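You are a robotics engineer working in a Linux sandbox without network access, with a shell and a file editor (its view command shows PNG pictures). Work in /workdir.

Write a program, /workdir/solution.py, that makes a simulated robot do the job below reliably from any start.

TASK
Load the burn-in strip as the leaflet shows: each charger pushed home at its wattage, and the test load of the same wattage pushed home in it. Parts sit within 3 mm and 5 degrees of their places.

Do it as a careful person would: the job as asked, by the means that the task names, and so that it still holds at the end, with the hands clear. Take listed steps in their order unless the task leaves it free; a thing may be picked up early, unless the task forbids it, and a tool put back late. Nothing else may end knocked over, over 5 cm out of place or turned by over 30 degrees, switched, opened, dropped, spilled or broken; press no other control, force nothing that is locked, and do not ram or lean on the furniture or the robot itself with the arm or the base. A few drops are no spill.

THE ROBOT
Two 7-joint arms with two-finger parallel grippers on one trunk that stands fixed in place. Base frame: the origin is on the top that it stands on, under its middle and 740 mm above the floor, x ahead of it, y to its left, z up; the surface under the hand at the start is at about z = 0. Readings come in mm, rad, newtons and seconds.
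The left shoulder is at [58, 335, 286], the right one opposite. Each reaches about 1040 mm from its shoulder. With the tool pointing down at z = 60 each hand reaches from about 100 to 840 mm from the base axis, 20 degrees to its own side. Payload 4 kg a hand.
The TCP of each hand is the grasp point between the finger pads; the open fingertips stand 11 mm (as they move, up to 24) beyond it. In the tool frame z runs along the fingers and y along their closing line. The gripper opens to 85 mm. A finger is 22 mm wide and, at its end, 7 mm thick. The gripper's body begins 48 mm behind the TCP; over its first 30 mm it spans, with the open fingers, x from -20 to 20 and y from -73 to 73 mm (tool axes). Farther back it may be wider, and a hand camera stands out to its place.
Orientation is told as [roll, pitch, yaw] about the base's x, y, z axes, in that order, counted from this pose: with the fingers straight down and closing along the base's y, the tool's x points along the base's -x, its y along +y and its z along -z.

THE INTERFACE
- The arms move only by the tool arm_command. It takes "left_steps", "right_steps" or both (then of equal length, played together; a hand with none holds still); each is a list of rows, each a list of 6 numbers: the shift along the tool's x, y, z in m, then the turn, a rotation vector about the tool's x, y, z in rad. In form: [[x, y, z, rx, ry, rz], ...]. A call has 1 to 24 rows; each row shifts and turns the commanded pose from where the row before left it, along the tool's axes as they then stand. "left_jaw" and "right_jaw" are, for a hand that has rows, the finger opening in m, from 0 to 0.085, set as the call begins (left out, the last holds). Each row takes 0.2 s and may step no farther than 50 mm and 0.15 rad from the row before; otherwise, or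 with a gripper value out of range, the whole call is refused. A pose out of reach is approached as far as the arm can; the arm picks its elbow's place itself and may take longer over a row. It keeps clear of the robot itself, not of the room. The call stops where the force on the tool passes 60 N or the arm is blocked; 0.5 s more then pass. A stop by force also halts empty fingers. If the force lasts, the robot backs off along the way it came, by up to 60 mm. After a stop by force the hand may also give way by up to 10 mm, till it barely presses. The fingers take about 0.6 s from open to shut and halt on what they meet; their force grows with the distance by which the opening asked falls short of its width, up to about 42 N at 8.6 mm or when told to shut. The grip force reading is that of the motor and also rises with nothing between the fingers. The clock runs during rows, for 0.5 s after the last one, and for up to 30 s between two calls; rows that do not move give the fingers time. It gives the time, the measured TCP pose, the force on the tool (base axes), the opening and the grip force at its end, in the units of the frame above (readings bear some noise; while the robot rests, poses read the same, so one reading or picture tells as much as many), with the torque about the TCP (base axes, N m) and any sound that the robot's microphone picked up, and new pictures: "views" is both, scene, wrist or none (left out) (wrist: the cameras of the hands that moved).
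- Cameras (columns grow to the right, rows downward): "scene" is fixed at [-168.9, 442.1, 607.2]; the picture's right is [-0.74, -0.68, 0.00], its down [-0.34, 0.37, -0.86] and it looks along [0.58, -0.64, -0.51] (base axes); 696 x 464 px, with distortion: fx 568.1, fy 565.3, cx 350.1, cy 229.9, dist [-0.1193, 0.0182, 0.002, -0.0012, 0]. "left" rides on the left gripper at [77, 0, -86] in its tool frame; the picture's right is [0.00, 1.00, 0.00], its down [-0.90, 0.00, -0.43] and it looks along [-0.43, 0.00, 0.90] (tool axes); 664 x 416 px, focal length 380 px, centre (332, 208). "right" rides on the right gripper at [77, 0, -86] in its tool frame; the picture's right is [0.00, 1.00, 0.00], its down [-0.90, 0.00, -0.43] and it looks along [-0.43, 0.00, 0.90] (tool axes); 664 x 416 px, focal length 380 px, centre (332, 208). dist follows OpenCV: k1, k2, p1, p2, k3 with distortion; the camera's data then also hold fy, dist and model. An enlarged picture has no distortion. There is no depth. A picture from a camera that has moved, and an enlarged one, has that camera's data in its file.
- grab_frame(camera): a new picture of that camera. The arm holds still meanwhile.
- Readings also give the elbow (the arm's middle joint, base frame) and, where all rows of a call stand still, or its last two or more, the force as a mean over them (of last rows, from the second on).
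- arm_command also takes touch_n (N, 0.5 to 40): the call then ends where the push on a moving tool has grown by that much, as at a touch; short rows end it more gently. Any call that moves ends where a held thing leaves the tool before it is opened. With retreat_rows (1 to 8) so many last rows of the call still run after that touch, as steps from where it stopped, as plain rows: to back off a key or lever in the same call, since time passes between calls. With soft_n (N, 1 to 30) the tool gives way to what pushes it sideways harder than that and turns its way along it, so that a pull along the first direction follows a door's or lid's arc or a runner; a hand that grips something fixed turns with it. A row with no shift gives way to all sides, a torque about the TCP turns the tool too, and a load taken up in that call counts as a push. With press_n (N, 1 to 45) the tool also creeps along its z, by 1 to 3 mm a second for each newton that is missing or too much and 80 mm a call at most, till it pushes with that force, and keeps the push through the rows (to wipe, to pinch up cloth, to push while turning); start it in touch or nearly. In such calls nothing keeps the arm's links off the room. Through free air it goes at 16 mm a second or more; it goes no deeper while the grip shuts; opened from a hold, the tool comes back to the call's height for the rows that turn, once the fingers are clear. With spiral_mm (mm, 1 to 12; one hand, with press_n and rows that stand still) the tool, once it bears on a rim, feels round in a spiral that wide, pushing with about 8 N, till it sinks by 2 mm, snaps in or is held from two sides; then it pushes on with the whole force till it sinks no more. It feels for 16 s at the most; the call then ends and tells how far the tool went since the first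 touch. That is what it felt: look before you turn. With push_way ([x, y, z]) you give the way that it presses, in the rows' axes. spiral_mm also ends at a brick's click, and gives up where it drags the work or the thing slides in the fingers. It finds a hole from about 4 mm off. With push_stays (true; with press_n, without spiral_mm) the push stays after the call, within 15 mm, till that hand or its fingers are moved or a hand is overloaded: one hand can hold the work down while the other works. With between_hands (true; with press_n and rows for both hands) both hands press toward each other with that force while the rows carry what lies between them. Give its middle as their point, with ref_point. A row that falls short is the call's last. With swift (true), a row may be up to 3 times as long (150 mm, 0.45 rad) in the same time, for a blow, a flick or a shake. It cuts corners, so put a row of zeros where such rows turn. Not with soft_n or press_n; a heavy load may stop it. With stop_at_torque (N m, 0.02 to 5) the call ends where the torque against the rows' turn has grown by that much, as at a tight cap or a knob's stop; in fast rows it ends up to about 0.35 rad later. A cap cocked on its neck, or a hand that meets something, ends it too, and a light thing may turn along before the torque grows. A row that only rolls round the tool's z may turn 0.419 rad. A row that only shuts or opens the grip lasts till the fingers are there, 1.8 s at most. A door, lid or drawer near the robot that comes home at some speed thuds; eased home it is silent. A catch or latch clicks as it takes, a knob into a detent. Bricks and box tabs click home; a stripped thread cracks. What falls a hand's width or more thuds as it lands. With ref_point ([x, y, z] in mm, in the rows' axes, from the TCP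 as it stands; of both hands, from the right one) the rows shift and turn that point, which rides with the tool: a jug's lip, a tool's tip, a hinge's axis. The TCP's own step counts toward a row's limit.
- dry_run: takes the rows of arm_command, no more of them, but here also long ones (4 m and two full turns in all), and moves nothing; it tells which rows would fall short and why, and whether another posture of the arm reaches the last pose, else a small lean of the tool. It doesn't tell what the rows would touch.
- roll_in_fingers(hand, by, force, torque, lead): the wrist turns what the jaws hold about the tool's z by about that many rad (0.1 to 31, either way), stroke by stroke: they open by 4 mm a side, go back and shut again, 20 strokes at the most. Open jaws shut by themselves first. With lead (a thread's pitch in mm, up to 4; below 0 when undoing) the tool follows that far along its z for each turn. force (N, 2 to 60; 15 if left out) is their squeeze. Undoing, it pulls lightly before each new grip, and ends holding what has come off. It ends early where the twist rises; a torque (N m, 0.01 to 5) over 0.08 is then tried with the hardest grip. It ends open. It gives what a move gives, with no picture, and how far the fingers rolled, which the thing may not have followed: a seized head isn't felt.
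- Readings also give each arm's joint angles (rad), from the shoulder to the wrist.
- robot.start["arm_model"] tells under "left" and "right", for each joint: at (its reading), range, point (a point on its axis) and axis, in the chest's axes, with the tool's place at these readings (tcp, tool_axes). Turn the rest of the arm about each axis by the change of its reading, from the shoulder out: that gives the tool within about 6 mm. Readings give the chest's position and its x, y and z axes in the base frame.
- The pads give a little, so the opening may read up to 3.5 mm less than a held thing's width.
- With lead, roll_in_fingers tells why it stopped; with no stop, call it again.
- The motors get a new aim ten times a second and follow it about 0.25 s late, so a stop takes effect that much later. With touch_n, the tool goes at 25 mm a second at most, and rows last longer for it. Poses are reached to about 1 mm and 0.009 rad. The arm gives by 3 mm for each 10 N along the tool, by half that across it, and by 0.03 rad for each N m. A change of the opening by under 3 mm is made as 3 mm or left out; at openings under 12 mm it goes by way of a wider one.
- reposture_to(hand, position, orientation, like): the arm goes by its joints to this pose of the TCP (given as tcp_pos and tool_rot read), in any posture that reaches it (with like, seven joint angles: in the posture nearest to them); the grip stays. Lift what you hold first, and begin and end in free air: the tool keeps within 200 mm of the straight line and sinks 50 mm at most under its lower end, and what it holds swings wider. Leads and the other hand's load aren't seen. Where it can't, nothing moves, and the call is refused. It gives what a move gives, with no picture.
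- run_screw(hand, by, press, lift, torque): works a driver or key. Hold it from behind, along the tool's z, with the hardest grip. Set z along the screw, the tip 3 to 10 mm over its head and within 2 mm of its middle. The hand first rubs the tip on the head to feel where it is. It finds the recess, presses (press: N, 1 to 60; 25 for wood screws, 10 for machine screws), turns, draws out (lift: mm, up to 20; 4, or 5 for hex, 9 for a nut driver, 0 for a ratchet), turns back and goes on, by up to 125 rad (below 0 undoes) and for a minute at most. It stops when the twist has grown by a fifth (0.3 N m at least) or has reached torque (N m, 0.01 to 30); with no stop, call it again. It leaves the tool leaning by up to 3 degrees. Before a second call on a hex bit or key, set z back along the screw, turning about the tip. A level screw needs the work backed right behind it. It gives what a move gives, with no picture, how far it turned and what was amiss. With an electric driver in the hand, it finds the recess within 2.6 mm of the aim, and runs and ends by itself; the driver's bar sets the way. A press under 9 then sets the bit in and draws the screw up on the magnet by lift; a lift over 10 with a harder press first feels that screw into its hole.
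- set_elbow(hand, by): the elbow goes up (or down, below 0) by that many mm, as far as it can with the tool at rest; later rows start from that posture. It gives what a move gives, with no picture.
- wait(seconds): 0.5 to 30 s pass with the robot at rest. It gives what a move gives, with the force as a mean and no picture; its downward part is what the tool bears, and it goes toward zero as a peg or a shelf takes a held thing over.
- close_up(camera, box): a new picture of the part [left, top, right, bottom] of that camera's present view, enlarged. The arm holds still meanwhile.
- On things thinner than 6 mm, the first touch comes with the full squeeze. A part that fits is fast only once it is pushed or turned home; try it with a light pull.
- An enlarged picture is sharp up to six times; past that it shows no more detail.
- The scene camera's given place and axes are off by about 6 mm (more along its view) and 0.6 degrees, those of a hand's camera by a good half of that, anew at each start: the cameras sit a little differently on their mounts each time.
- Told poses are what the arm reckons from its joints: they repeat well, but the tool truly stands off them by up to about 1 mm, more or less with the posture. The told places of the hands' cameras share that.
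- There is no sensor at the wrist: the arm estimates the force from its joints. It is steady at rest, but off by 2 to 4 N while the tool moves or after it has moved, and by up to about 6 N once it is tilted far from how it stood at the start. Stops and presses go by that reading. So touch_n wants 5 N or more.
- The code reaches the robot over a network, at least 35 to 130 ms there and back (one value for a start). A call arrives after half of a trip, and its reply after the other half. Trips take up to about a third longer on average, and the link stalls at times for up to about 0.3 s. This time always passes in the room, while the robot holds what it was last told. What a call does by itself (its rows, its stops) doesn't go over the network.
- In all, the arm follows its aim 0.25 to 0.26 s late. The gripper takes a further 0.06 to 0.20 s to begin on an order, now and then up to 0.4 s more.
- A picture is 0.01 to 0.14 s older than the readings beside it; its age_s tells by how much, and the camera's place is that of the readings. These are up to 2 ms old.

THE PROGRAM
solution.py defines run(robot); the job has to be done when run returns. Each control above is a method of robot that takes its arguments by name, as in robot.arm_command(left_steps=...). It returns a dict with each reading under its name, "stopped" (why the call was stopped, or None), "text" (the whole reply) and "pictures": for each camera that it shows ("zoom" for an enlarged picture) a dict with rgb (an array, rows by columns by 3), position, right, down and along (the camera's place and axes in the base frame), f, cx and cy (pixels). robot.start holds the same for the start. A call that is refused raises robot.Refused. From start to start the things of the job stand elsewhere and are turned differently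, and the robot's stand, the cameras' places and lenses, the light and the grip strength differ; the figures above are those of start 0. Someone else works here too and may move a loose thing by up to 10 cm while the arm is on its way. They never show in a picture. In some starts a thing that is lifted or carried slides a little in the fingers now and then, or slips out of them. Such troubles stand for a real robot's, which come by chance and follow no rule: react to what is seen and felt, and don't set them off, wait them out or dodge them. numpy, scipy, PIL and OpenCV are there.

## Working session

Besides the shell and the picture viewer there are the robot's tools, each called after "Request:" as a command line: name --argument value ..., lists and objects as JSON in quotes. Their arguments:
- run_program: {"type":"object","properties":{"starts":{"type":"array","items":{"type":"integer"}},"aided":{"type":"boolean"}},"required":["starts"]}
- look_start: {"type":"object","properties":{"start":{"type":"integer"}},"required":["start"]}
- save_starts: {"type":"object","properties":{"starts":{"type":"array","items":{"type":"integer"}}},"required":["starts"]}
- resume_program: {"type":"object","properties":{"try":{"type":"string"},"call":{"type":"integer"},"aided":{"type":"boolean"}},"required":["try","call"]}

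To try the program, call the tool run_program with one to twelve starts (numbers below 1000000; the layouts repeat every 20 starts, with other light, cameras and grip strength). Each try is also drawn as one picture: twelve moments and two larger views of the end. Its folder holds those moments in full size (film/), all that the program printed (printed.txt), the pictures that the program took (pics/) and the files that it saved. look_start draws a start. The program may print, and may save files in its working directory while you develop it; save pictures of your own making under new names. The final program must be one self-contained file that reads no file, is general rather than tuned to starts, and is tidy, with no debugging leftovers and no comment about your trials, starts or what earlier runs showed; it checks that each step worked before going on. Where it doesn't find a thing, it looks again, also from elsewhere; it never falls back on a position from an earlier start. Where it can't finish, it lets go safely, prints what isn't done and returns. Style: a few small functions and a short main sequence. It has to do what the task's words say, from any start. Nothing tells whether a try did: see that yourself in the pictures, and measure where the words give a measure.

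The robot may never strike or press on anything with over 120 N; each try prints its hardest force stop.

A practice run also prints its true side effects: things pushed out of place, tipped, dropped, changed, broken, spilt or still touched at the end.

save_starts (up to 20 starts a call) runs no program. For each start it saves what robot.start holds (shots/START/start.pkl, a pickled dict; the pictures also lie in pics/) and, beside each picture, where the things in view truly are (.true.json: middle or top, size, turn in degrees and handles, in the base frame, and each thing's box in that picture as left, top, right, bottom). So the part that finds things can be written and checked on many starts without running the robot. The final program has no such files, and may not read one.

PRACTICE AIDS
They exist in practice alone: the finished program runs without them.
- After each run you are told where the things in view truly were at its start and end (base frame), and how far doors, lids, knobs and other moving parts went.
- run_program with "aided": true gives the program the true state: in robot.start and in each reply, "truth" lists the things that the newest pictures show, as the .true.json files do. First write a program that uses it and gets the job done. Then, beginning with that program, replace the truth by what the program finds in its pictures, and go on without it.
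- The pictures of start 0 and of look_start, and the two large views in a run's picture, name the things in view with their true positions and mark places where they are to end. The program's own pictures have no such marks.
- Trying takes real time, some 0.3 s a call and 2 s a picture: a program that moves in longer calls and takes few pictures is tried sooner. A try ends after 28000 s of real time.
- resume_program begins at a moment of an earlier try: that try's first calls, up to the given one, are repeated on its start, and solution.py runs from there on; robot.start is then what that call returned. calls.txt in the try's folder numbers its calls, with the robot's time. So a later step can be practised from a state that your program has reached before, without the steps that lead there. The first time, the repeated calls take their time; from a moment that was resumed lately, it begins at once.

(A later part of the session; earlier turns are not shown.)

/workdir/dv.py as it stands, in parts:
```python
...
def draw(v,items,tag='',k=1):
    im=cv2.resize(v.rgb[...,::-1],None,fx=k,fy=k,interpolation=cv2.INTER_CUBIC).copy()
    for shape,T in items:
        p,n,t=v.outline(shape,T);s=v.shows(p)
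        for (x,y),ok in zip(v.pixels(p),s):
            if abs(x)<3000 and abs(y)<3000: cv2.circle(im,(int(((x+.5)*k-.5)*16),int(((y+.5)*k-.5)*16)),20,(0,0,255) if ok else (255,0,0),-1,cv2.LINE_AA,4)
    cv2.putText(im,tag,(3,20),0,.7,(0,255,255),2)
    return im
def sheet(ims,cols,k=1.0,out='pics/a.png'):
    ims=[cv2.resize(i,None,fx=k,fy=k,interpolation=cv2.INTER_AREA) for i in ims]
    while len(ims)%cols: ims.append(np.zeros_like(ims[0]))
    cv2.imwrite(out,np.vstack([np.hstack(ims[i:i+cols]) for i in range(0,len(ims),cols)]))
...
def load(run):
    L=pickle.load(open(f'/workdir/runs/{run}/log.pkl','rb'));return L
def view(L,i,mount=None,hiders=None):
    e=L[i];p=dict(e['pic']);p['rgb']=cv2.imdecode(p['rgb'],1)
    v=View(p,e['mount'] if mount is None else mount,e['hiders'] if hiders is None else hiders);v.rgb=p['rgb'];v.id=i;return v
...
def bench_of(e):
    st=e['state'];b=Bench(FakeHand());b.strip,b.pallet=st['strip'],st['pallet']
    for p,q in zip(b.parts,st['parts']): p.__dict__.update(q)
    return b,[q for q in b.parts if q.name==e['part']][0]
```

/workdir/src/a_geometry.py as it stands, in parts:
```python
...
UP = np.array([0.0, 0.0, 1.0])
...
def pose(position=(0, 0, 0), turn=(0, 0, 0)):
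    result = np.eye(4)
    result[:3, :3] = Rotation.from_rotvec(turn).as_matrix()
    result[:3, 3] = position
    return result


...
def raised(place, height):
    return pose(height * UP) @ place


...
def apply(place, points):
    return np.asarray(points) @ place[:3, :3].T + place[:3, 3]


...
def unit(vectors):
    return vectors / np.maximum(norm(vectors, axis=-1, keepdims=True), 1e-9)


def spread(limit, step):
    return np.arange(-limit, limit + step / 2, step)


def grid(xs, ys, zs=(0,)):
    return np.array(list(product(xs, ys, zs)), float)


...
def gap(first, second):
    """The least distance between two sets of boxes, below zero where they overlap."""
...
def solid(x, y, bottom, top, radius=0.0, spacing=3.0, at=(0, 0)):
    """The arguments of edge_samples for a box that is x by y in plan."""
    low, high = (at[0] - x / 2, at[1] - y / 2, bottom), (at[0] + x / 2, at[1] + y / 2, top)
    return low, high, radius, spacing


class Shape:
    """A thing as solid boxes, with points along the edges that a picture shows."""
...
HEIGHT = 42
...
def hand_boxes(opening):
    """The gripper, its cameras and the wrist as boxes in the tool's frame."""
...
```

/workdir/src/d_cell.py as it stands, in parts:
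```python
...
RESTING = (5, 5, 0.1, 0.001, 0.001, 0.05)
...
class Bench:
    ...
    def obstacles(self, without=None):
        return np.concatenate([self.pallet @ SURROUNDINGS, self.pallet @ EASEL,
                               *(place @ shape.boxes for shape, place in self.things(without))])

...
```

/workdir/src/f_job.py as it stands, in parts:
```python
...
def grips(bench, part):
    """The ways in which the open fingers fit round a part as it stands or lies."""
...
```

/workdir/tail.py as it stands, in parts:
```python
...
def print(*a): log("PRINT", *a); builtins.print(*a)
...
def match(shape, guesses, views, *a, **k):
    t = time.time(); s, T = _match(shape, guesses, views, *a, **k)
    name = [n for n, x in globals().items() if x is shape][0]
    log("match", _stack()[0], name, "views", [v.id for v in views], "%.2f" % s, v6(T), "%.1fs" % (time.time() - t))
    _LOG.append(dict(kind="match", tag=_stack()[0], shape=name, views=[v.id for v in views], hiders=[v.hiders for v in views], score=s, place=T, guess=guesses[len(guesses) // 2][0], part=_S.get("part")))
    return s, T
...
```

```bash
cd /workdir && cat build.sh tail.py drop.py ed.py summ.py show.sh dv.py; ls; ls -d */ | head -50
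```

```text
#!/bin/bash
cd /workdir; cat src/*.py "$@" > solution.py; python3 -m py_compile solution.py && wc -l solution.py


# ======================= development harness (not part of the program)
import builtins, pickle, time, sys, traceback
np.set_printoptions(suppress=True, precision=2, linewidth=220)
_out = open("out.txt", "w"); _LOG = []; _S = {}
def log(*a): builtins.print("%6.1f" % _S.get("clock", 0), *a, file=_out, flush=True)
def print(*a): log("PRINT", *a); builtins.print(*a)
def v6(T): return np.r_[T[:3, 3], turn_of(T) * 1000].round(1)
def _stack():
    f = sys._getframe(2); n = []
    while f and len(n) < 12: n.append(f.f_code.co_name); f = f.f_back
    return [x for x in n if x[0] != "<" and x not in ("wrapped", "look", "follow", "command", "move", "rise", "run", "_run", "fit", "match")]
class _Spy:
    def __init__(s, r): s.r = r; s.start = r.start; s.Refused = r.Refused
    def __getattr__(s, name):
        def wrapped(**k):
            r = getattr(s.r, name)(**k)
            _S["clock"] = r.get("clock", _S.get("clock", 0))
            if r.get("truth"): _S["truth"] = r["truth"]
            if r.get("pictures"): _S["pic"] = list(r["pictures"].values())[-1]
            if name == "arm_command":
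                side = "left" if "left_steps" in k else "right"
                extra = [x[:110] for x in r["text"].split("\n") if x.startswith(("heard", "stopped", "hardest")) or "short" in x]
                log("  cmd", _stack()[0], side[0], len(k[side + "_steps"]), np.array(r[side + "_tcp_pos"]), np.array(r[side + "_tool_rot"]), "F", np.array(r[side + "_ft_force"]), r[side + "_opening"], "j", np.round(r[side + "_joint angles"], 1), "e", np.round(r[side + "_elbow"]), *extra)
            if name == "dry_run" and "short" in r["text"]: log("  dry", r["text"][:150].replace("\n", " "))
            return r
        return wrapped
_look = Hand.look
def look(self, *a, **k):
    v = _look(self, *a, **k); v.id = len(_LOG)
    p = dict(_S["pic"]); p["rgb"] = cv2.imencode(".png", p["rgb"])[1]
    _LOG.append(dict(kind="view", tag=_stack()[0], stack=_stack(), pic=p, mount=self.mount.copy(), hiders=v.hiders, tool=self.place.copy(), opening=self.opening, truth=_S.get("truth"), part=_S.get("part")))
    return v
Hand.look = look
_match = match
def match(shape, guesses, views, *a, **k):
    t = time.time(); s, T = _match(shape, guesses, views, *a, **k)
    name = [n for n, x in globals().items() if x is shape][0]
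    log("match", _stack()[0], name, "views", [v.id for v in views], "%.2f" % s, v6(T), "%.1fs" % (time.time() - t))
    _LOG.append(dict(kind="match", tag=_stack()[0], shape=name, views=[v.id for v in views], hiders=[v.hiders for v in views], score=s, place=T, guess=guesses[len(guesses) // 2][0], part=_S.get("part")))
    return s, T
def _trace(name, show):
    f = globals()[name]
    def wrapped(*a, **k):
        r = f(*a, **k); log(name.upper(), *show(r, *a)); return r
    globals()[name] = wrapped
_trace("survey", lambda r, b: (v6(b.strip), v6(b.pallet), v6(b.hand.mount)))
_trace("identify", lambda r, b: ([(p.name.split()[2], round(apply(inv(b.pallet), p.middle)[1])) for p in b.parts],))
_trace("plan", lambda r, b, p: (p.name, "w", r[0].width, r[0].open, "cover %.2f" % r[0].cover, stance_of(p.place @ r[0].tool), stance_of(r[1] @ r[0].tool)))
_trace("pose_in_hand", lambda r, b, p, h, *x: ("moved", apply(r, (0, 0, -p.plug)) - apply(h, (0, 0, -p.plug)), (turn_of(r @ inv(h)) * 57.3)))
_trace("touch_beside", lambda r, b, p, h, *x: ("refit", apply(b.hand.place @ r[0], p.shape.tip) - apply(p.place, p.shape.tip), "tip", apply(b.hand.place @ r[0], p.shape.tip) - r[1][:3, 3], "host", (r[1] - b.strip @ p.socket)[:3, 3]))
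_trace("lower_in", lambda r, h, tip, mouth: (r, apply(h.place, tip) - mouth, "F %.1f" % h.push))
_trace("push", lambda r, h, tip, bottom, most: (r, "snap", h.snapped, "over bottom %.1f" % (apply(h.place, tip)[2] - bottom)))
_trace("track_strip", lambda r, b, *x: (r, v6(b.strip)))
_trace("locate_strip", lambda r, b, *x: (v6(b.strip),))
_refine = refine
def refine(shape, place, views, *a, **k):
    s, T = _refine(shape, place, views, *a, **k)
    if sys._getframe(1).f_code.co_name == "track_strip":
        log("refine STRIP view", views[0].id, "%.2f" % s)
        _LOG.append(dict(kind="match", tag="track_strip", shape="STRIP", views=[v.id for v in views], hiders=[v.hiders for v in views], score=s, place=T, guess=place, part=_S.get("part")))
    return s, T
def _truth(p):
    return [t for t in _S.get("truth") or [] if " ".join(p.name.split()[2:]) in str(t.get("name"))]
_trace("examine", lambda r, b, p, spot, v: ("spot", spot, "%.2f" % r[0], apply(r[1], (0, 0, (HEIGHT - p.plug) / 2)), "axis", r[1][:3, 2], _truth(p)))
_suspects = suspects
def suspects(b, p, views):
    _LOG.append(dict(kind="suspects", views=[v.id for v in views], before=[v.id for v in b.overviews], state=_state(b), part=p.name, truth=_truth(p)))
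    return _suspects(b, p, views)
_examine = examine
def examine(b, p, spot, views):
    r = _examine(b, p, spot, views)
    _LOG.append(dict(kind="examine", views=[v.id for v in views], spot=spot, state=_state(b), part=p.name, truth=_truth(p), score=r[0], place=r[1]))
    return r
_plan = plan
def plan(b, p):
    _LOG.append(dict(kind="plan", state=_state(b), part=p.name)); return _plan(b, p)
def _state(b):
    return dict(strip=b.strip.copy(), pallet=b.pallet.copy(), mount=b.hand.mount.copy(), parts=[{k: v for k, v in p.__dict__.items() if k not in ("shape", "host")} for p in b.parts])
_trace("release", lambda r, b, p, *x: (p.name, np.array(b.offset(p))))
_fit = fit
def fit(bench, part):
    _S["part"] = part.name; _S["bench"] = bench; log("=====", part.name); return _fit(bench, part)
_run = run
def run(robot):
    t = time.time()
    try: _run(_Spy(robot))
    finally:
        log("END real %.0f s" % (time.time() - t)); pickle.dump(_LOG, open("log.pkl", "wb"))

# ======================= practice only: open the fingers somewhere along each part's first carry
_rng = np.random.default_rng()
_dropped = set()
_travel = travel
def travel(bench, goal, part=None, held=None):
    if part is None or part.name in _dropped: return _travel(bench, goal, part, held)
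    _dropped.add(part.name)
    hand = bench.hand; got = []
    hand.follow = lambda stances, *a, **k: got.append(stances)
    try: _travel(bench, goal, part, held)
    except Trouble: pass
    del hand.follow
    path = got[0]; n = int(_rng.integers(0, len(path)))
    hand.follow(path[:n] or [hand.stance]) if n else None
    hand.held_width = None
    log("DROP at", n, "of", len(path), apply(hand.place @ held, part.shape.middle))
    rows = rows_along(subdivide([hand.stance, path[min(n, len(path) - 1)]], 15))[:2] + [[0.0] * 6] * 2
    hand.command(rows, jaw=hand.opening + 8)
    raise Trouble("practice drop")
def sub(path, old, new):
    s=open(path).read()
    assert s.count(old)==1,(path,old,s.count(old))
    open(path,'w').write(s.replace(old,new))
def between(path, a, b, new):
    s=open(path).read()
    i=s.index(a); j=s.index(b,i) if b else len(s)
    open(path,'w').write(s[:i]+new+s[j:])
A,B,C,D,E,F=('src/%s.py'%n for n in 'a_geometry b_vision c_hand d_cell e_find f_job'.split())
import sys,re
for run in sys.argv[1:]:
    print('##',run); seen=0; cur=''
    for l in open(f'/workdir/runs/{run}/out.txt'):
        t=l.split()[0]; b=re.sub(r' +',' ',l[7:].strip()).replace('[ ','[')
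        if b.startswith('====='):
            if cur: print(cur[:int(620)])
            cur=t+' '+b.split()[3]+':'
        elif b.startswith('DROP'): cur+=' drop'+re.sub(r'\.\d*','',b[b.index('['):])
        elif b.startswith('EXAMINE'):
            m=re.search(r'\] (\d\.\d\d) (\[.*?\]) axis (\[.*?\])',b); tr=re.search(r"'centre': (\[.*?\]).*?'tilt': (\d+)",b)
            cur+=' x'+m[1]
            if float(m[1])>.6: cur+=re.sub(r'\.\d*','',m[2])+'z%.1f'%float(m[3][1:-1].split()[2])+('T'+tr[1].replace('.0','').replace(',','')+tr[2] if tr else 'T?')
        elif b.startswith('PLAN'):
            v=[list(map(float,x.split())) for x in re.findall(r'\[(.*?)\]',b)]
            cur+=' P(w%s c%s %d>%d%s)'%(b.split(' w ')[1].split()[0][:2],b.split('cover ')[1][1:4],*[round(57.3*(x[3]**2+x[4]**2)**.5) for x in v],' down' if v[1][2]<75 else '')
        elif b.startswith('LOWER_IN'): cur+=' in' if 'True' in b else ' miss'
        elif b.startswith('PUSH'): cur+=' push'+('+' if b.split()[1]=='True' else '-')+('s' if b.split()[3]=='True' else '')
        elif b.startswith('PRINT') and 'practice' not in b: cur+=' !'+' '.join(b.split(': ')[-1].split()[-4:])
        elif b.startswith('END'): cur+=' '+b
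    print(cur[:700])
#!/bin/bash
# show.sh run from to [pattern-to-drop]
awk -v a=$2 -v b=$3 '$1>=a && $1<=b' /workdir/runs/$1/out.txt | grep -vE "${4:- cmd (push|line_up)}" | sed -E 's/ j \[[^]]*\] e \[[^]]*\]//; s/\[\{.name.: [^,]*,//; s/ +/ /g; s/stopped in row [0-9]+ \(right hand\): /STOP /' | cut -c1-${W:-150}
import pickle,numpy as np,cv2,time,glob
exec(''.join(open(f).read() for f in sorted(glob.glob('/workdir/src/*.py'))))
np.set_printoptions(suppress=True,precision=3,linewidth=200)
def toolpose(e):
    T=np.eye(4);T[:3,:3]=e['rot'];T[:3,3]=e['pos'];return T
def mk(e,mount,extra=None):
    h=toolpose(e)@hand_boxes(e['opening'])[:6]
    v=View(e['pic'],mount,h if extra is None else np.concatenate([h,extra]));v.rgb=e['pic']['rgb'];return v
def draw(v,items,tag='',k=1):
    im=cv2.resize(v.rgb[...,::-1],None,fx=k,fy=k,interpolation=cv2.INTER_CUBIC).copy()
    for shape,T in items:
        p,n,t=v.outline(shape,T);s=v.shows(p)
        for (x,y),ok in zip(v.pixels(p),s):
            if abs(x)<3000 and abs(y)<3000: cv2.circle(im,(int(((x+.5)*k-.5)*16),int(((y+.5)*k-.5)*16)),20,(0,0,255) if ok else (255,0,0),-1,cv2.LINE_AA,4)
    cv2.putText(im,tag,(3,20),0,.7,(0,255,255),2)
    return im
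def sheet(ims,cols,k=1.0,out='pics/a.png'):
    ims=[cv2.resize(i,None,fx=k,fy=k,interpolation=cv2.INTER_AREA) for i in ims]
    while len(ims)%cols: ims.append(np.zeros_like(ims[0]))
    cv2.imwrite(out,np.vstack([np.hstack(ims[i:i+cols]) for i in range(0,len(ims),cols)]))
def v6(T): return np.r_[T[:3,3],turn_of(T)*1000].round(2)
import collections
def resid(shape,pairs,slack=1.0,key=None):
    """mean outward miss per model edge"""
    G=collections.defaultdict(list)
    for v,T in pairs:
        p,n,t=v.outline(shape,T);ok=v.shows(p);p,n,t=p[ok],n[ok],t[ok]
        loc=apply(inv(v.camera),p);sc=loc[:,2]/v.focal
        off,cl=v.nearest_edges(p,n,t,max(1.2,slack/sc.mean()))
        way=np.c_[n,-(n*loc[:,:2]).sum(1)/loc[:,2]]@v.camera[:3,:3].T@T[:3,:3]
        q=apply(inv(T),p);al=shape.seen_from(apply(inv(T),v.camera[:3,3]))[1][ok]
        for qi,ai,w,o,c in zip(q,al,way,off*sc,cl):
            if c<.5:continue
            a=ai.argmax();e=shape.edges[shape.edges[:,3+a]>.5];j=e[norm(e[:,:3]-qi,axis=1).argmin()]
            k=tuple('*' if i==a else round(j[i],2) for i in range(3));b=[i for i in range(3) if i!=a][0]
            if key:k,b=key(k),b
            G[k].append(o*np.sign(w[b]))
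    for k in sorted(G,key=str): print('  ',[x if x=='*' else float(x) for x in k],len(G[k]),'%.2f +- %.2f'%(np.median(G[k]),np.std(G[k])))
def load(run):
    L=pickle.load(open(f'/workdir/runs/{run}/log.pkl','rb'));return L
def view(L,i,mount=None,hiders=None):
    e=L[i];p=dict(e['pic']);p['rgb']=cv2.imdecode(p['rgb'],1)
    v=View(p,e['mount'] if mount is None else mount,e['hiders'] if hiders is None else hiders);v.rgb=p['rgb'];v.id=i;return v
def showmatch(L,m,k=0):
    v=view(L,m['views'][k],hiders=m['hiders'][k]);return draw(v,[(globals()[m['shape']],m['place'])],'%d %s %.2f'%(v.id,m['tag'],m['score']))
class FakeHand:
    opening=85
    def can_visit(s,places): return all(in_reach(p) for p in places)
def bench_of(e):
    st=e['state'];b=Bench(FakeHand());b.strip,b.pallet=st['strip'],st['pallet']
    for p,q in zip(b.parts,st['parts']): p.__dict__.update(q)
    return b,[q for q in b.parts if q.name==e['part']][0]
M0.npy
__pycache__
build.sh
drop.py
dv.py
ed.py
g1.py
g2.py
g3.py
lib0.py
lm.py
m0.npy
mont.py
ov.py
pics
runs
shots
show.sh
solution.py
src
src_v1
start0
summ.py
t1.py
t2.py
t3.py
t4.py
t5.py
tail.py
__pycache__/
pics/
runs/
shots/
src/
src_v1/
start0/
```

```bash
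cd /workdir && ls runs; python3 summ.py 013_start0 013_start6 013_start13 | cut -c1-420
```

```text
002_start1
004_start0
005_start0
006_start0
007_start1
007_start10
007_start11
007_start12
007_start2
007_start3
007_start4
007_start5
007_start6
007_start7
007_start8
007_start9
008_start7
009_start7
010_start9
011_start9
012_start1
012_start5
013_start0
013_start13
013_start6
## 013_start0
27.6 white: P(w32 c.48 0>0) drop[368 -29 117 ] x0.61[464 -56 15]z0.1T[465 -58 16]90 !room to take it x0.74[465 -57 16]z-0.0T[465 -58 16]90 P(w58 c.16 0>0 down) !not close on it x0.67[466 -64 16]z0.0T[466 -66 16]90 !room to take it x0.59 x0.00 x0.00 x0.00 x0.40 !not to be found x0.66[466 -66 15]z-0.1T[466 -66 16]90 !room to take it x0.57 x0.00 x0.00 x0.36 x0.00 !not to be found x0.72[466 -65 15]z-0.0T[466 -66 16]90
413.5 black: P(w32 c.48 0>0) drop[261 125 92 ] x0.00 x0.00 x0.00 x0.00 x0.79[262 126 43]z1.0T[262 126 44]0 P(w32 c.48 1>1) in push+s
569.3 red: P(w24 c.76 10>10) drop[313 -116 82] x0.74[300 -69 19]z0.0T[300 -70 20]90 !room to take it x0.72[300 -69 19]z0.0T[300 -70 20]90 !room to take it x0.73[300 -69 19]z0.0T[300 -70 20]90 !room to take it x0.75[300 -69 19 ]z0.0T[300 -70 20]90 !room to take it x0.76[300 -69 19]z0.0T[300 -70 20]90 !room to take it x0.77[300 -69 19 ]z0.0T[300 -70 20]90
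782.7 blue: P(w32 c.48 0>0) drop[263 -114 93 ] x0.89[263 -115 44]z1.0T[263 -116 44]0 P(w32 c.48 0>0) in push+s
878.6 silver: P(w24 c.80 0>0) drop[262 -197 82] x0.00 x0.41 x0.00 x0.00 x0.41 !not to be found x0.00 x0.77[270 -198 48]z1.0T[269 -199 50]0 P(w24 c.80 1>0) in push+s
1074.9 pink: P(w32 c.48 0>0) drop[314 -47 92 ] x0.90[316 -111 27]z0.0T[316 -112 27]90 P(w58 c.21 10>10 down) !not close on it x0.89[316 -105 26]z0.0T[316 -106 27]90 P(w58 c.30 0>0 down) P(w32 c.45 0>0 down) P(w32 c.45 0>0 down) P(w32 c.45 0>0 down) P(w32 c.45 0>0 down) P(w32 c.45 0>0 down) P(w32 c.45 0>0 down) P(w32 c.45 0>0 down)
1338.2 green: P(w32 c.48 0>0) drop[316 -102 104] x0.85[330 -96 28]z-0.0T[329 -96 28]90 !room to take it x0.84[330 -95 28 ]z0.0T[329 -96 28]90 !room to take it x0.00 x0.41 x0.38 x0.43 x0.00 !not to be found x0.84[330 -95 27]z0.0T[329 -96 28]90 !room to take it x0.83[330 -95 27]z-0.0T[329 -96 28]90 !room to take it x0.83[330 -95 28]z0.0T[329 -96 28]90 !room to take it !W orange test load END real 1725 s
## 013_start6
36.5 white: P(w32 c.45 10>10) drop[318 -129 116] x0.82[417 -182 32]z-0.9T[418 -182 33]152 P(w32 c.34 20>42 down) P(w32 c.44 65>25) in push- push+s
184.6 gold: P(w24 c.77 20>20) drop[261 -269 82] x0.86[261 -267 37]z1.0T[261 -267 38]0 P(w24 c.76 10>10) in push+s
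277.6 black: P(w32 c.48 0>0) drop[263 -135 105 ] x0.00 x0.80[261 -140 40]z1.0T[262 -141 41]0 P(w32 c.24 0>1) in push- push+s
400.9 red: P(w24 c.76 10>10) drop[262 -244 82] x0.86[263 -240 36 ]z1.0T[263 -241 38]0 P(w24 c.76 10>10) in push+s
497.1 blue: P(w32 c.48 20>20) drop[264 -249 118] x0.84[279 -250 41]z1.0T[280 -251 41]0 P(w32 c.24 0>0) in push- push+s
616.7 silver: P(w24 c.77 20>20) drop[211 -297 82] x0.80[211 -296 40]z1.0T[212 -297 41]0 P(w24 c.77 20>19) in push- !not where it was x0.59 x0.00 x0.00 x0.00 x0.00 !not to be found x0.61[409 -276 -1]z1.0T[409 -280 12]90 P(w24 c.24 10>14) !on the way down x0.62[410 -276 -1]z1.0T[409 -280 12]90 P(w24 c.24 10>14) !on the way down x0.58 x0.00 x0.00 x0.00 x0.00 !not to be found x0.58 x0.00 x0.00 x0.00 x0.00 !not to be foun
1154.0 pink: P(w32 c.48 0>0) drop[238 -95 104 ] x0.87[263 -98 27]z0.0T[264 -99 28]90 !room to take it x0.82[263 -99 27]z0.0T[264 -99 28]90 !room to take it x0.84[263 -98 28]z-0.0T[264 -99 28]90 !room to take it x0.84[263 -98 28]z-0.0T[264 -99 28]90 !room to take it x0.84[263 -98 28]z-0.0T[264 -99 28]90 !room to take it x0.79[263 -98 28]z-0.0T[264 -99 28]90
1363.6 green: P(w32 c.48 0>0) drop[212 -35 93 ] x0.83[212 -36 44]z1.0T[213 -36 44]0 P(w32 c.48 0>1) in push+s
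1467.7 orange: P(w24 c.65 20>20) drop[261 -409 82] !not reach its pose !not reach its pose !not reach its pose !not reach its pose !not reach its pose !not reach its pose !not reach its pose !not reach its pose !not reach its pose !not reach its pose !not reach its pose !W orange test load END real 2099 s
## 013_start13
35.9 white: P(w32 c.48 0>0) drop[369 -80 117 ] x0.87[373 31 26]z0.0T[373 32 27]90 P(w32 c.41 32>57) miss miss miss miss miss miss miss miss miss miss miss miss in push- push+s
340.6 gold: P(w24 c.76 10>10) drop[313 -77 119] x0.90[322 -78 37]z1.0T[322 -79 38]0 P(w24 c.80 0>0) in push+s
429.8 black: P(w32 c.48 0>0) drop[396 -140 116] !not reach its pose x0.00 x0.00 x0.46 x0.00 x0.52 !not to be found x0.00 x0.00 x0.00 x0.00 x0.00 !not to be found x0.00 x0.45 x0.00 x0.49 x0.00 !not to be found x0.48 x0.00 x0.00 x0.53 x0.36 !not to be found x0.00 x0.00 x0.00 x0.52 x0.00 !not to be found x0.00 x0.40 x0.00 x0.49 x0.00 !not to be found x0.00 x0.45 x0.00 x0.00 x0.00 !not to be found x0.00 x0.60 x0.45 x0.46
1318.0 blue: P(w32 c.48 0>0) drop[316 -165 93 ] x0.90[315 -171 41 ]z1.0T[315 -171 41]0 P(w32 c.24 0>0) in push- push+s
1433.2 silver: P(w24 c.76 10>10) drop[370 -199 154] x0.72[309 -237 19]z0.0T[310 -237 20]90 !room to take it x0.72[310 -237 18]z-0.1T[310 -237 20]90 !room to take it x0.69[310 -237 19]z-0.0T[310 -237 20]90 !room to take it x0.70[310 -237 17]z-0.1T[310 -237 20]90 !room to take it x0.71[310 -237 18]z-0.1T[310 -237 20]90 !room to take it x0.70[310 -236 19]z0.0T[310 -237 20]90
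1656.0 pink: P(w32 c.48 0>0) drop[316 -44 98 ] x0.86[315 -45 41]z1.0T[316 -45 41]0 P(w32 c.24 0>0) in push- push+s
1764.6 purple: P(w24 c.76 10>10) drop[313 -259 113] x0.77[304 -311 23]z0.0T[305 -311 24]90 P(w51 c.90 2>0 down) P(w14 c.47 65>25) in push- !not where it was x0.81[397 -231 108]z-0.0T[397 -231 108]91 P(w14 c.60 45>45) in push- !not where it was x0.65[401 -444 20]z-0.0T[401 -444 20]90 P(w24 c.56 0>1 down) P(w24 c.26 65>25) END real 2612 s
```

```bash
cd /workdir && grep -n "did not reach" runs/013_start6/out.txt | head -3; n=$(grep -n "did not reach" runs/013_start6/out.txt | head -1 | cut -d: -f1); sed -n "$((n-22)),$((n+4))p" runs/013_start6/out.txt | sed -E 's/ +/ /g; s/F \[[^]]*\]//' | cut -c1-210
```

```text
949:1521.5 PRINT 65 W orange test load: the arm did not reach its pose
963:1553.8 PRINT 65 W orange test load: the arm did not reach its pose
976:1585.4 PRINT 65 W orange test load: the arm did not reach its pose
1474.2 cmd pick r 2 [ 215.1 -410.6 104.6] [ 0.01 -0.35 -3.14]  40.5 j [-2.6 -0.7 -1.8 2.3 -0.5 0.9 1.2] e [ 286. -178. 607.]
1476.5 cmd pick r 9 [ 214.2 -409.7 65.3] [ 0.01 -0.35 -3.14]  40.5 j [-2.7 -0.8 -2. 2.4 -0.7 0.8 1.3] e [ 323. -190. 584.]
1477.9 cmd set_jaw r 2 [ 214.2 -409.7 65.4] [ 0. -0.34 -3.14]  23.9 j [-2.7 -0.8 -2. 2.4 -0.7 0.8 1.3] e [ 322. -193. 586.]
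1480.1 cmd pick r 5 [ 214.9 -409.7 99. ] [ 0. -0.35 -3.13]  23.9 j [-2.6 -0.7 -1.9 2.4 -0.5 0.9 1.2] e [ 293. -180. 603.]
1481.3 cmd travel r 3 [ 264.5 -409.1 99.3] [ 0. -0.35 -3.14]  23.9 j [-2.6 -0.8 -1.9 2.2 -0.6 1. 1.1] e [ 308. -170. 586.]
1481.3 DROP at 3 of 9 [ 261.8 -409.15 82.53]
1482.7 cmd travel r 4 [ 263.4 -389.9 99.3] [ 0. -0.35 -3.14]  32.9 j [-2.6 -0.8 -1.9 2.2 -0.6 1. 1.1] e [ 296. -155. 588.]
1482.7 PRINT 65 W orange test load: practice drop
1487.1 cmd let_go r 8 [ 264. -390.2 190.1] [ 0. -0.35 -3.13]  32.9 j [-2.4 -0.6 -1.7 2.1 -0.4 1.3 0.9] e [ 223. -155. 632.]
1488.7 cmd set_jaw r 2 [ 264. -390.3 189.9] [ 0. -0.35 3.14]  85.1 j [-2.4 -0.6 -1.7 2.1 -0.4 1.3 0.9] e [ 224. -155. 632.]
1494.1 cmd travel r 24 [ 259.8 -106.4 276.7] [ 0. 0. -0.26]  85.1 j [-1.6 -0.1 -2.3 1.9 -0. 1.2 2.2] e [ 45. -302. 706.]
1495.3 cmd travel r 3 [ 259.5 -102. 333.9] [ 0. 0. -0.2]  85.1 j [-1.6 -0. -2.3 1.8 -0. 1.4 2.2] e [ 44. -323. 707.]
1496.3 cmd travel r 2 [ 259.5 -100.4 331.2] [ 0. 0. -0.2]  85.1 j [-1.6 -0. -2.3 1.8 -0. 1.4 2.2] e [ 44. -320. 706.]
1499.4 cmd travel r 12 [ 259.6 -401.7 333.3] [ 0. -0. -0.2]  85.1 j [-1.8 0.6 -2.2 2. 0.5 1.6 2.4] e [ -15. -556. 633.]
1504.7 cmd travel r 23 [ 340.5 -400.9 331.7] [ 0. -0. 3.14]  85.1 j [-2.5 0. -2.2 1.8 0. 1.4 0.3] e [ 43. -324. 707.]
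1507.6 cmd travel r 11 [ 338.7 -100.1 332.3] [-0. 0. 3.14]  85.1 j [-2. -0.2 -2.6 1.6 -0.1 1.4 -0.5] e [ 75. -262. 701.]
1507.6 match locate_strip STRIP views [494, 495, 496, 497] 0.77 [ 337.9 -249.7 54. 0.2 -0.2 -1. ] 2.4s
1507.6 LOCATE_STRIP [ 337.9 -249.7 54. 0.2 -0.2 -1. ]
1514.3 cmd travel r 17 [ 259.2 -406.7 165.1] [-0. 0. 3.14]  85.1 j [-2.5 -0. -2. 2.4 -0.1 0.7 0.5] e [ 73. -303. 706.]
1517.6 cmd travel r 13 [ 260.1 -405.8 165. ] [ 0. -0. -1.57]  85.1 j [-2.5 -0. -2. 2.4 -0.1 0.7 2.1] e [ 72. -303. 706.]
1520.7 cmd travel r 13 [ 259.5 -404.4 165.8] [-0.01 -0. -0.53]  85.1 j [-3. -0. -2.5 2.4 0. 0.7 3.1] e [ 67. -312. 706.] right hand out of reach, approached as far as the arm can: row 9 (row 9: joint 1, 7 at it
1521.5 cmd travel r 5 [ 258.9 -403.4 167.1] [-0.02 -0.01 -0.5 ]  85.1 j [-2.9 -0. -2.5 2.4 0. 0.7 3.1] e [ 63. -312. 707.] right hand out of reach, approached as far as the arm can: row 1 (row 1: joint 1, 7 at 
1521.5 PRINT 65 W orange test load: the arm did not reach its pose
1523.2 cmd let_go r 3 [ 259.5 -403.5 189.5] [-0.02 -0.01 -0.5 ]  85.1 j [-2.9 0.1 -2.5 2.3 0.1 0.8 3. ] e [ 37. -318. 706.]
1524.2 cmd set_jaw r 2 [ 259.2 -403.4 189.2] [-0.02 -0.01 -0.5 ]  85.1 j [-2.9 0.1 -2.5 2.3 0.1 0.8 3. ] e [ 38. -318. 706.]
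1528.0 cmd travel r 16 [ 259.9 -101.2 332.5] [ 0. 0. -0.2]  85.1 j [-1.8 -0. -2.6 1.8 -0. 1.4 2.2] e [ 44. -322. 707.]
1530.9 cmd travel r 11 [ 259.6 -401.6 332.8] [-0. 0. -0.2]  85.1 j [-2. 0.5 -2.2 2. 0.4 1.5 2.6] e [ -34. -513. 653.]
```

```bash
cd /workdir && cat > t6.py <<'EOF'
from dv import *
seen=set()
for run in ('013_start0','013_start6','013_start13'):
    L=load(run)
    for e in L:
        if e['kind']!='plan': continue
        b,p=bench_of(e)
        if p.place[2,2]>0.9 or (run,p.name) in seen: continue
        seen.add((run,p.name))
        rel=inv(b.pallet)@p.place
        t=time.time();G=list(grips(b,p))
        print(run,p.name,apply(rel,p.shape.middle).round(0),'z',rel[:3,2].round(2),'x',rel[:3,0].round(2),len(G),'%.1fs'%(time.time()-t))
        if not G:
            obs=np.concatenate([b.obstacles(p),p.place@p.shape.cores])
            widths = [2 * p.shape.boxes[0, 0, 0], 2 * p.shape.boxes[0, 1, 1], HEIGHT + p.plug]
            for axis in range(3):
              for sign in (1,-1):
                closing=sign*p.place[:3,axis]
                if abs(closing[2])>.75: continue
                upward = unit(UP - closing[2] * closing)
                tool = np.eye(4)
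                tool[:3] = np.array([np.cross(upward, closing), closing, -upward, apply(p.place, (0, 0, 30 if axis < 2 else HEIGHT - widths[2] / 2))]).T
                tool=tool@pose((0,0,-8))
                for lift in range(26):
                    H=raised(tool,lift)@hand_boxes(widths[axis]+6)
                    if apply(raised(tool,lift),(0,0,24))[2]>b.pallet[2,3]+2 or apply(rel,p.shape.middle)[0]>110: break
                print('   ',axis,sign,lift,[(i,j,round(gap(H[i:i+1],obs[j:j+1]),1)) for i in range(len(H)) for j in range(len(obs)) if gap(H[i:i+1],obs[j:j+1])<1.8][:8])
EOF
python3 t6.py | sed 's/np.float64//g'
```

```text
013_start0 12 W white charger [134. 102.   4.] z [-0.02  1.    0.08] x [ 0.14 -0.08  0.99] 0 2.0s
    1 1 0 [(0, 0, (-2.1)), (0, 3, (-26.0)), (1, 3, (-32.8)), (2, 3, (-40.2)), (3, 31, (-7.4)), (4, 34, (-8.9)), (6, 3, (-39.8)), (7, 3, (-2.0))]
    1 -1 0 [(0, 31, (-7.4)), (1, 34, (-8.9)), (3, 0, (-2.1)), (3, 3, (-26.0)), (4, 3, (-32.8)), (5, 3, (-40.2)), (6, 3, (-39.8)), (7, 3, (-2.0))]
    2 1 0 [(0, 3, (-5.2)), (3, 0, (1.3)), (3, 3, (-9.6)), (4, 3, (-1.7))]
    2 -1 0 [(0, 0, (1.3)), (0, 3, (-9.6)), (1, 3, (-1.7)), (3, 3, (-5.2)), (8, 3, (-49.8)), (9, 3, (-3.6))]
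013_start0 20 W red test load [-28.  89.   8.] z [0.18 0.98 0.02] x [-0.01 -0.02  1.  ] 0 2.0s
    1 1 11 [(1, 34, (-0.4)), (3, 32, (-10.8))]
    1 -1 11 [(0, 32, (-10.8)), (4, 34, (-0.4))]
    2 1 11 [(3, 32, (-2.1)), (4, 13, (-8.8)), (5, 13, (-6.2))]
    2 -1 11 [(0, 32, (-2.1)), (1, 13, (-8.8)), (2, 13, (-6.2))]
013_start0 45 W pink charger [-14.  30.  15.] z [-0.04 -1.    0.  ] x [ 1.   -0.04 -0.  ] 22 1.7s
013_start0 65 W green charger [-2. 62. 16.] z [-0.19  0.98 -0.  ] x [-0.01 -0.    1.  ] 0 2.1s
    1 1 2 [(0, 34, (-10.8)), (1, 10, (0.1)), (1, 34, (-1.0)), (2, 10, (-11.6)), (3, 13, (-8.1)), (3, 14, (-11.5)), (3, 15, (-6.3)), (6, 10, (-13.2))]
    1 -1 2 [(0, 13, (-8.1)), (0, 14, (-11.5)), (0, 15, (-6.3)), (3, 34, (-10.8)), (4, 10, (0.1)), (4, 34, (-1.0)), (5, 10, (-11.6)), (6, 10, (-13.2))]
    2 1 2 [(0, 13, (-4.8)), (3, 34, (-0.8))]
    2 -1 2 [(0, 34, (-0.8)), (3, 13, (-4.8))]
013_start6 12 W white charger [135.  69.  13.] z [-0.46 -0.   -0.89] x [ 0.02 -1.   -0.  ] 10 1.9s
013_start6 30 W silver test load [129. -21.  -0.] z [0.04 1.   0.02] x [ 1.   -0.04 -0.  ] 6 1.8s
013_start6 45 W pink charger [ -8. 154.  16.] z [0.96 0.29 0.  ] x [-0. -0.  1.] 0 1.7s
    1 1 2 [(0, 31, (-1.8)), (1, 31, (-1.1))]
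    1 -1 2 [(3, 31, (-1.8)), (4, 31, (-1.1))]
    2 1 3 [(0, 31, (-10.2)), (3, 29, (-10.6))]
    2 -1 3 [(0, 29, (-10.6)), (3, 31, (-10.2))]
013_start13 12 W white charger [ 46. 224.  15.] z [ 0.38 -0.93  0.01] x [0.93 0.38 0.  ] 56 0.9s
013_start13 30 W silver test load [-14. -43.   8.] z [ 0.74 -0.67  0.04] x [-0.03  0.02  1.  ] 0 1.7s
    1 1 10 [(3, 31, (1.7)), (4, 31, (-1.2)), (6, 13, (1.5))]
    1 -1 10 [(0, 31, (1.7)), (1, 31, (-1.2)), (6, 13, (1.5))]
    2 1 11 [(0, 31, (0.0)), (3, 30, (-1.9))]
    2 -1 11 [(0, 30, (-1.9)), (3, 31, (0.0))]
013_start13 45 W purple test load [ -25. -119.   12.] z [ 0.04 -1.    0.03] x [ 1.    0.04 -0.  ] 22 1.5s
```

```bash
cd /workdir && cat > t7.py <<'EOF'
from dv import *
ims=[]
for run in ('013_start0','013_start6'):
    L=load(run)
    V=[i for i,e in enumerate(L) if e['kind']=='view'][:8]
    print([L[i]['tag'] for i in V])
    ims+=[view(L,i).rgb[...,::-1] for i in (V[0],V[1],V[2])]
    print([t for t in L[V[0]]['truth'] if 'charger' not in t['name'] and 'load' not in t['name']])
sheet(ims,3,0.8)
EOF
python3 t7.py
```

```text
['first_sight', 'take_views', 'take_views', 'take_views', 'take_views', 'take_views', 'take_views', 'take_views']
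[{'name': 'burn-in strip', 'centre': [388.0, -150.0, 33.0], 'size': [320.0, 80.0, 42.0], 'yaw': -90.0, 'tilt': 0, 'foot_top_z': [12.0, 54.0]}, {'name': 'burn-in pallet', 'centre': [330.0, -150.0, 16.0], 'size': [620.0, 230.0, 31.0], 'yaw': -90.0, 'tilt': 0, 'foot_top_z': [0.0, 31.0]}, {'name': 'blue t-shirt', 'centre': [306.0, 453.0, 44.0], 'corners': [[217.0, 524.0, 3.0], [240.0, 308.0, 7.0], [415.0, 382.0, 10.0], [370.0, 528.0, 62.0]], 'top_z': 144.0, 'own_corners': [[213.0, 445.0, 3.0], [317.0, 471.0, 2.0], [226.0, 328.0, 12.0], [239.0, 512.0, 1.0]], 'lies_open': 0.12, 'neck': [416.0, 422.0, 4.0]}, {'name': 'burn-in leaflet', 'centre': [588.0, -238.0, 133.0], 'size': [420.0, 193.0, 265.0], 'yaw': -93.0, 'tilt': 0, 'foot_top_z': [0.0, 265.0]}]
['first_sight', 'take_views', 'take_views', 'take_views', 'take_views', 'take_views', 'take_views', 'take_views']
[{'name': 'burn-in strip', 'centre': [338.0, -250.0, 33.0], 'size': [320.0, 80.0, 42.0], 'yaw': -90.0, 'tilt': 0, 'foot_top_z': [12.0, 54.0]}, {'name': 'burn-in leaflet', 'centre': [517.0, -195.0, 133.0], 'size': [420.0, 193.0, 265.0], 'yaw': -90.0, 'tilt': 0, 'foot_top_z': [0.0, 265.0]}, {'name': 'burn-in pallet', 'centre': [280.0, -250.0, 16.0], 'size': [620.0, 230.0, 31.0], 'yaw': -90.0, 'tilt': 0, 'foot_top_z': [0.0, 31.0]}, {'name': 'blue t-shirt', 'centre': [257.0, 353.0, 44.0], 'corners': [[167.0, 424.0, 3.0], [191.0, 208.0, 7.0], [365.0, 281.0, 10.0], [320.0, 428.0, 62.0]], 'top_z': 144.0, 'own_corners': [[163.0, 345.0, 3.0], [267.0, 371.0, 2.0], [176.0, 228.0, 12.0], [189.0, 412.0, 1.0]], 'lies_open': 0.12, 'neck': [366.0, 321.0, 4.0]}]
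```

View /workdir/pics/a.png

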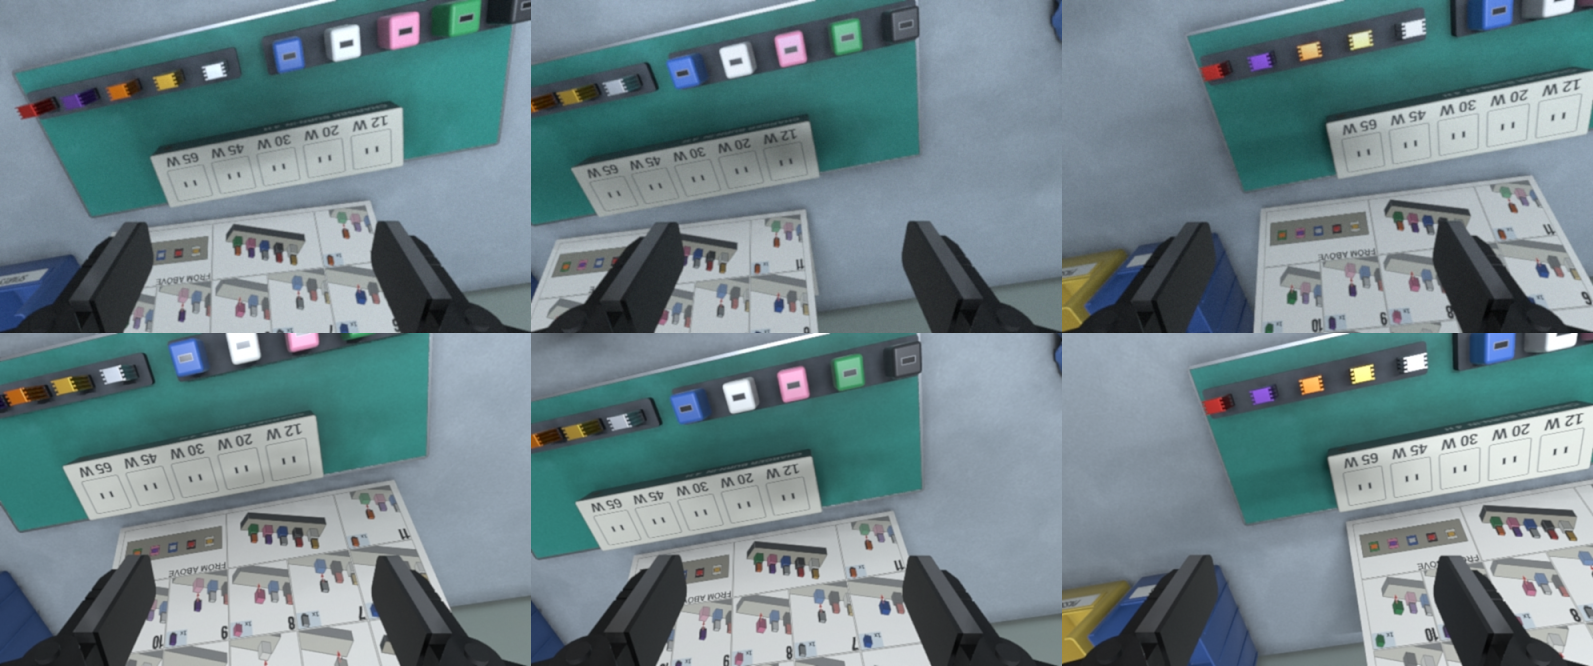

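```bash
cd /workdir && cat > t8.py <<'EOF'
from dv import *
import json
R={}
for f in sorted(glob.glob('shots/*/pics/*.true.json')):
    d=json.load(open(f)); d=d if isinstance(d,list) else d.get('things',d)
    s=f.split('/')[1]
    for t in d:
        if isinstance(t,dict) and t.get('name') in('burn-in leaflet','burn-in pallet'): R.setdefault(s,{})[t['name'][8:]]=t
print([(int(r['leaflet']['centre'][0]-r['pallet']['centre'][0]),int(r['leaflet']['centre'][1]-r['pallet']['centre'][1]),int(r['leaflet']['yaw']+90)) for r in R.values() if len(r)==2])
BOARD=Shape([solid(3,420,0,297,spacing=12)])
for run in ('012_start1','012_start5','013_start0','013_start6','013_start13'):
    L=load(run)
    e=[e for e in L if e['kind']=='plan'][0];b,p=bench_of(e)
    V=[i for i,e in enumerate(L) if e['kind']=='view' and e['tag']=='take_views'][:4]
    views=[view(L,i,mount=e['state']['mount']) for i in V]
    t=time.time()
    guesses=[(b.pallet@pose((165,0,-12),a*UP)@pose(turn=(0,0.47,0)),grid(spread(45,3),spread(150,3))) for a in spread(0.16,0.02)]
    s,T=match(BOARD,guesses,views[:2],RESTING,3)
    tr=[x for i in V for x in L[i]['truth'] or [] if 'leaflet' in x['name']]
    print(run,'%.2f'%s,T[:3,3],np.degrees(np.arctan2(T[1,0],T[0,0])).round(1),tr[0]['centre'] if tr else None,tr[0]['yaw'] if tr else None,'%.1fs'%(time.time()-t))
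    if run=='013_start0': sheet([draw(v,[(BOARD,T)]) for v in views],2,0.8)
EOF
python3 t8.py
```

```text
[(258, -88, -3), (269, 46, -4), (275, -62, -2), (250, -19, -4), (288, -26, -4), (266, 20, -8), (235, -5, 1), (263, -69, -1), (237, 53, 0), (265, -53, 7), (261, 29, 4), (286, 25, -1), (262, 19, 0), (253, -8, -5), (273, -76, -1), (280, 47, 0), (237, 55, 0), (259, 40, 4), (260, -61, -3), (283, 49, 5)]
012_start1 0.96 [ 509.825 -147.572    0.013] -4.1 [599.0, -154.0, 133.0] -94.0 0.3s
012_start5 0.93 [471.534 -46.377   0.001] 0.0 [560.0, -53.0, 133.0] -90.0 0.4s
013_start0 0.86 [ 497.496 -231.885    0.028] -3.3 [588.0, -238.0, 133.0] -93.0 0.3s
013_start6 0.95 [ 424.395 -195.511    0.018] -0.2 [517.0, -195.0, 133.0] -90.0 0.2s
013_start13 0.92 [ 505.798 -167.052    0.042] -8.1 [596.0, -180.0, 133.0] -98.0 0.2s
```

```bash
cd /workdir && cat > eps.py <<'EOF'
from dv import *
import re
def episodes(runs):
    """(run, L, suspects entry, examine entries, true centre, tilt)"""
    for run in runs:
        L=load(run); eps=[]
        for i,e in enumerate(L):
            if e['kind']=='suspects': eps.append([e,[]]); e['i']=i
            if e['kind']=='examine': eps[-1][1].append(e)
        last=None
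        for s,ex in eps:
            name=' '.join(s['part'].split()[2:])
            tr=[t for i in s['views']+[j for x in ex for j in x['views']] for t in L[i]['truth'] or [] if name in t['name']]
            if not tr: continue
            c=np.array(tr[0]['centre']); key=(s['part'],tuple((c/4).round()))
            if key==last: continue
            last=key
            # where the hand was when the part was last in the fingers
            yield run,L,s,ex,c,tr[0]['tilt']
RUNS=['012_start1','012_start5','013_start0','013_start6','013_start13']
if __name__=='__main__':
    for run,L,s,ex,c,tilt in episodes(RUNS):
        b,p=bench_of(s)
        print(run,s['part'].split()[2],apply(inv(b.pallet),c).round(),tilt,'last',apply(inv(b.pallet),p.middle).round(),[(int(norm(x['spot']-c)),round(float(x['score']),2)) for x in ex])
EOF
python3 eps.py
```

```text
012_start1 purple [ -19. -141.   26.] 0 last [ -68. -215.   36.] [(15, 0.62)]
012_start1 green [  -5. -151.   60.] 12 last [  64. -131.  104.] [(50, 0.51), (64, 0.4), (250, 0.43), (46, 0.43), (58, 0.45)]
012_start5 gold [-19. 123.  26.] 0 last [ -69. -104.   36.] [(29, 0.77)]
013_start0 white [135.  92.   4.] 90 last [-68.  96.  40.] [(20, 0.61)]
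013_start0 white [136.  84.   4.] 90 last [135. 101.   4.] [(20, 0.67)]
013_start0 black [-68. 276.  32.] 0 last [-68. 277.  40.] [(183, 0.0), (198, 0.0), (294, 0.0), (158, 0.0), (16, 0.79)]
013_start0 red [-30.  80.   8.] 90 last [ -68. -272.   36.] [(4, 0.74)]
013_start0 blue [-68.  34.  32.] 0 last [-68.  36.  40.] [(16, 0.89)]
013_start0 silver [-62. -49.  38.] 0 last [-68. -47.  36.] [(174, 0.0), (123, 0.41), (103, 0.0), (136, 0.0), (114, 0.41)]
013_start0 pink [-14.  38.  15.] 90 last [-67. 156.  40.] [(12, 0.9)]
013_start0 pink [-14.  44.  15.] 90 last [-14.  30.  16.] [(12, 0.89)]
013_start0 green [-1. 54. 16.] 90 last [-67. 216.  40.] [(10, 0.85)]
013_start6 white [139.  69.  21.] 152 last [-68.  96.  40.] [(15, 0.82)]
013_start6 gold [-18. -16.  26.] 0 last [ -68. -103.   36.] [(22, 0.86)]
013_start6 black [-17. 110.  29.] 0 last [-68. 276.  40.] [(230, 0.0), (31, 0.8)]
013_start6 red [-16.  10.  26.] 0 last [ -67. -271.   36.] [(22, 0.86)]
013_start6 blue [ 1.  0. 29.] 0 last [-67.  36.  40.] [(19, 0.84)]
013_start6 silver [-67. -46.  29.] 0 last [-68. -47.  36.] [(19, 0.8)]
013_start6 silver [130. -29.   0.] 90 last [ 68.   2. 109.] [(8, 0.59), (115, 0.0), (88, 0.0), (166, 0.0), (131, 0.0)]
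013_start6 pink [-15. 152.  16.] 90 last [-67. 156.  40.] [(10, 0.87)]
013_start6 green [-67. 215.  32.] 0 last [-67. 216.  40.] [(16, 0.83)]
013_start6 orange [ -17. -156.   26.] 0 last [ -67. -159.   36.] []
013_start13 white [ 43. 232.  15.] 90 last [-68.  95.  40.] [(9, 0.87)]
013_start13 gold [ -8. 121.  26.] 0 last [ -68. -104.   37.] [(22, 0.9)]
013_start13 black [76. 61. 66.] 20 last [-68. 275.  40.] []
013_start13 blue [-15.  29.  29.] 0 last [-68.  35.  40.] [(19, 0.9)]
013_start13 silver [-20. -37.   8.] 90 last [-68. -48.  37.] [(7, 0.72)]
013_start13 pink [-14. 155.  29.] 0 last [-68. 155.  40.] [(19, 0.86)]
013_start13 purple [ -25. -111.   12.] 90 last [ -68. -216.   37.] [(14, 0.77)]
013_start13 purple [ 67. -31.  96.] 91 last [ 67. -61. 108.] [(12, 0.81)]
013_start13 purple [  70. -244.    8.] 90 last [ 66. -64. 109.] [(8, 0.65)]
```

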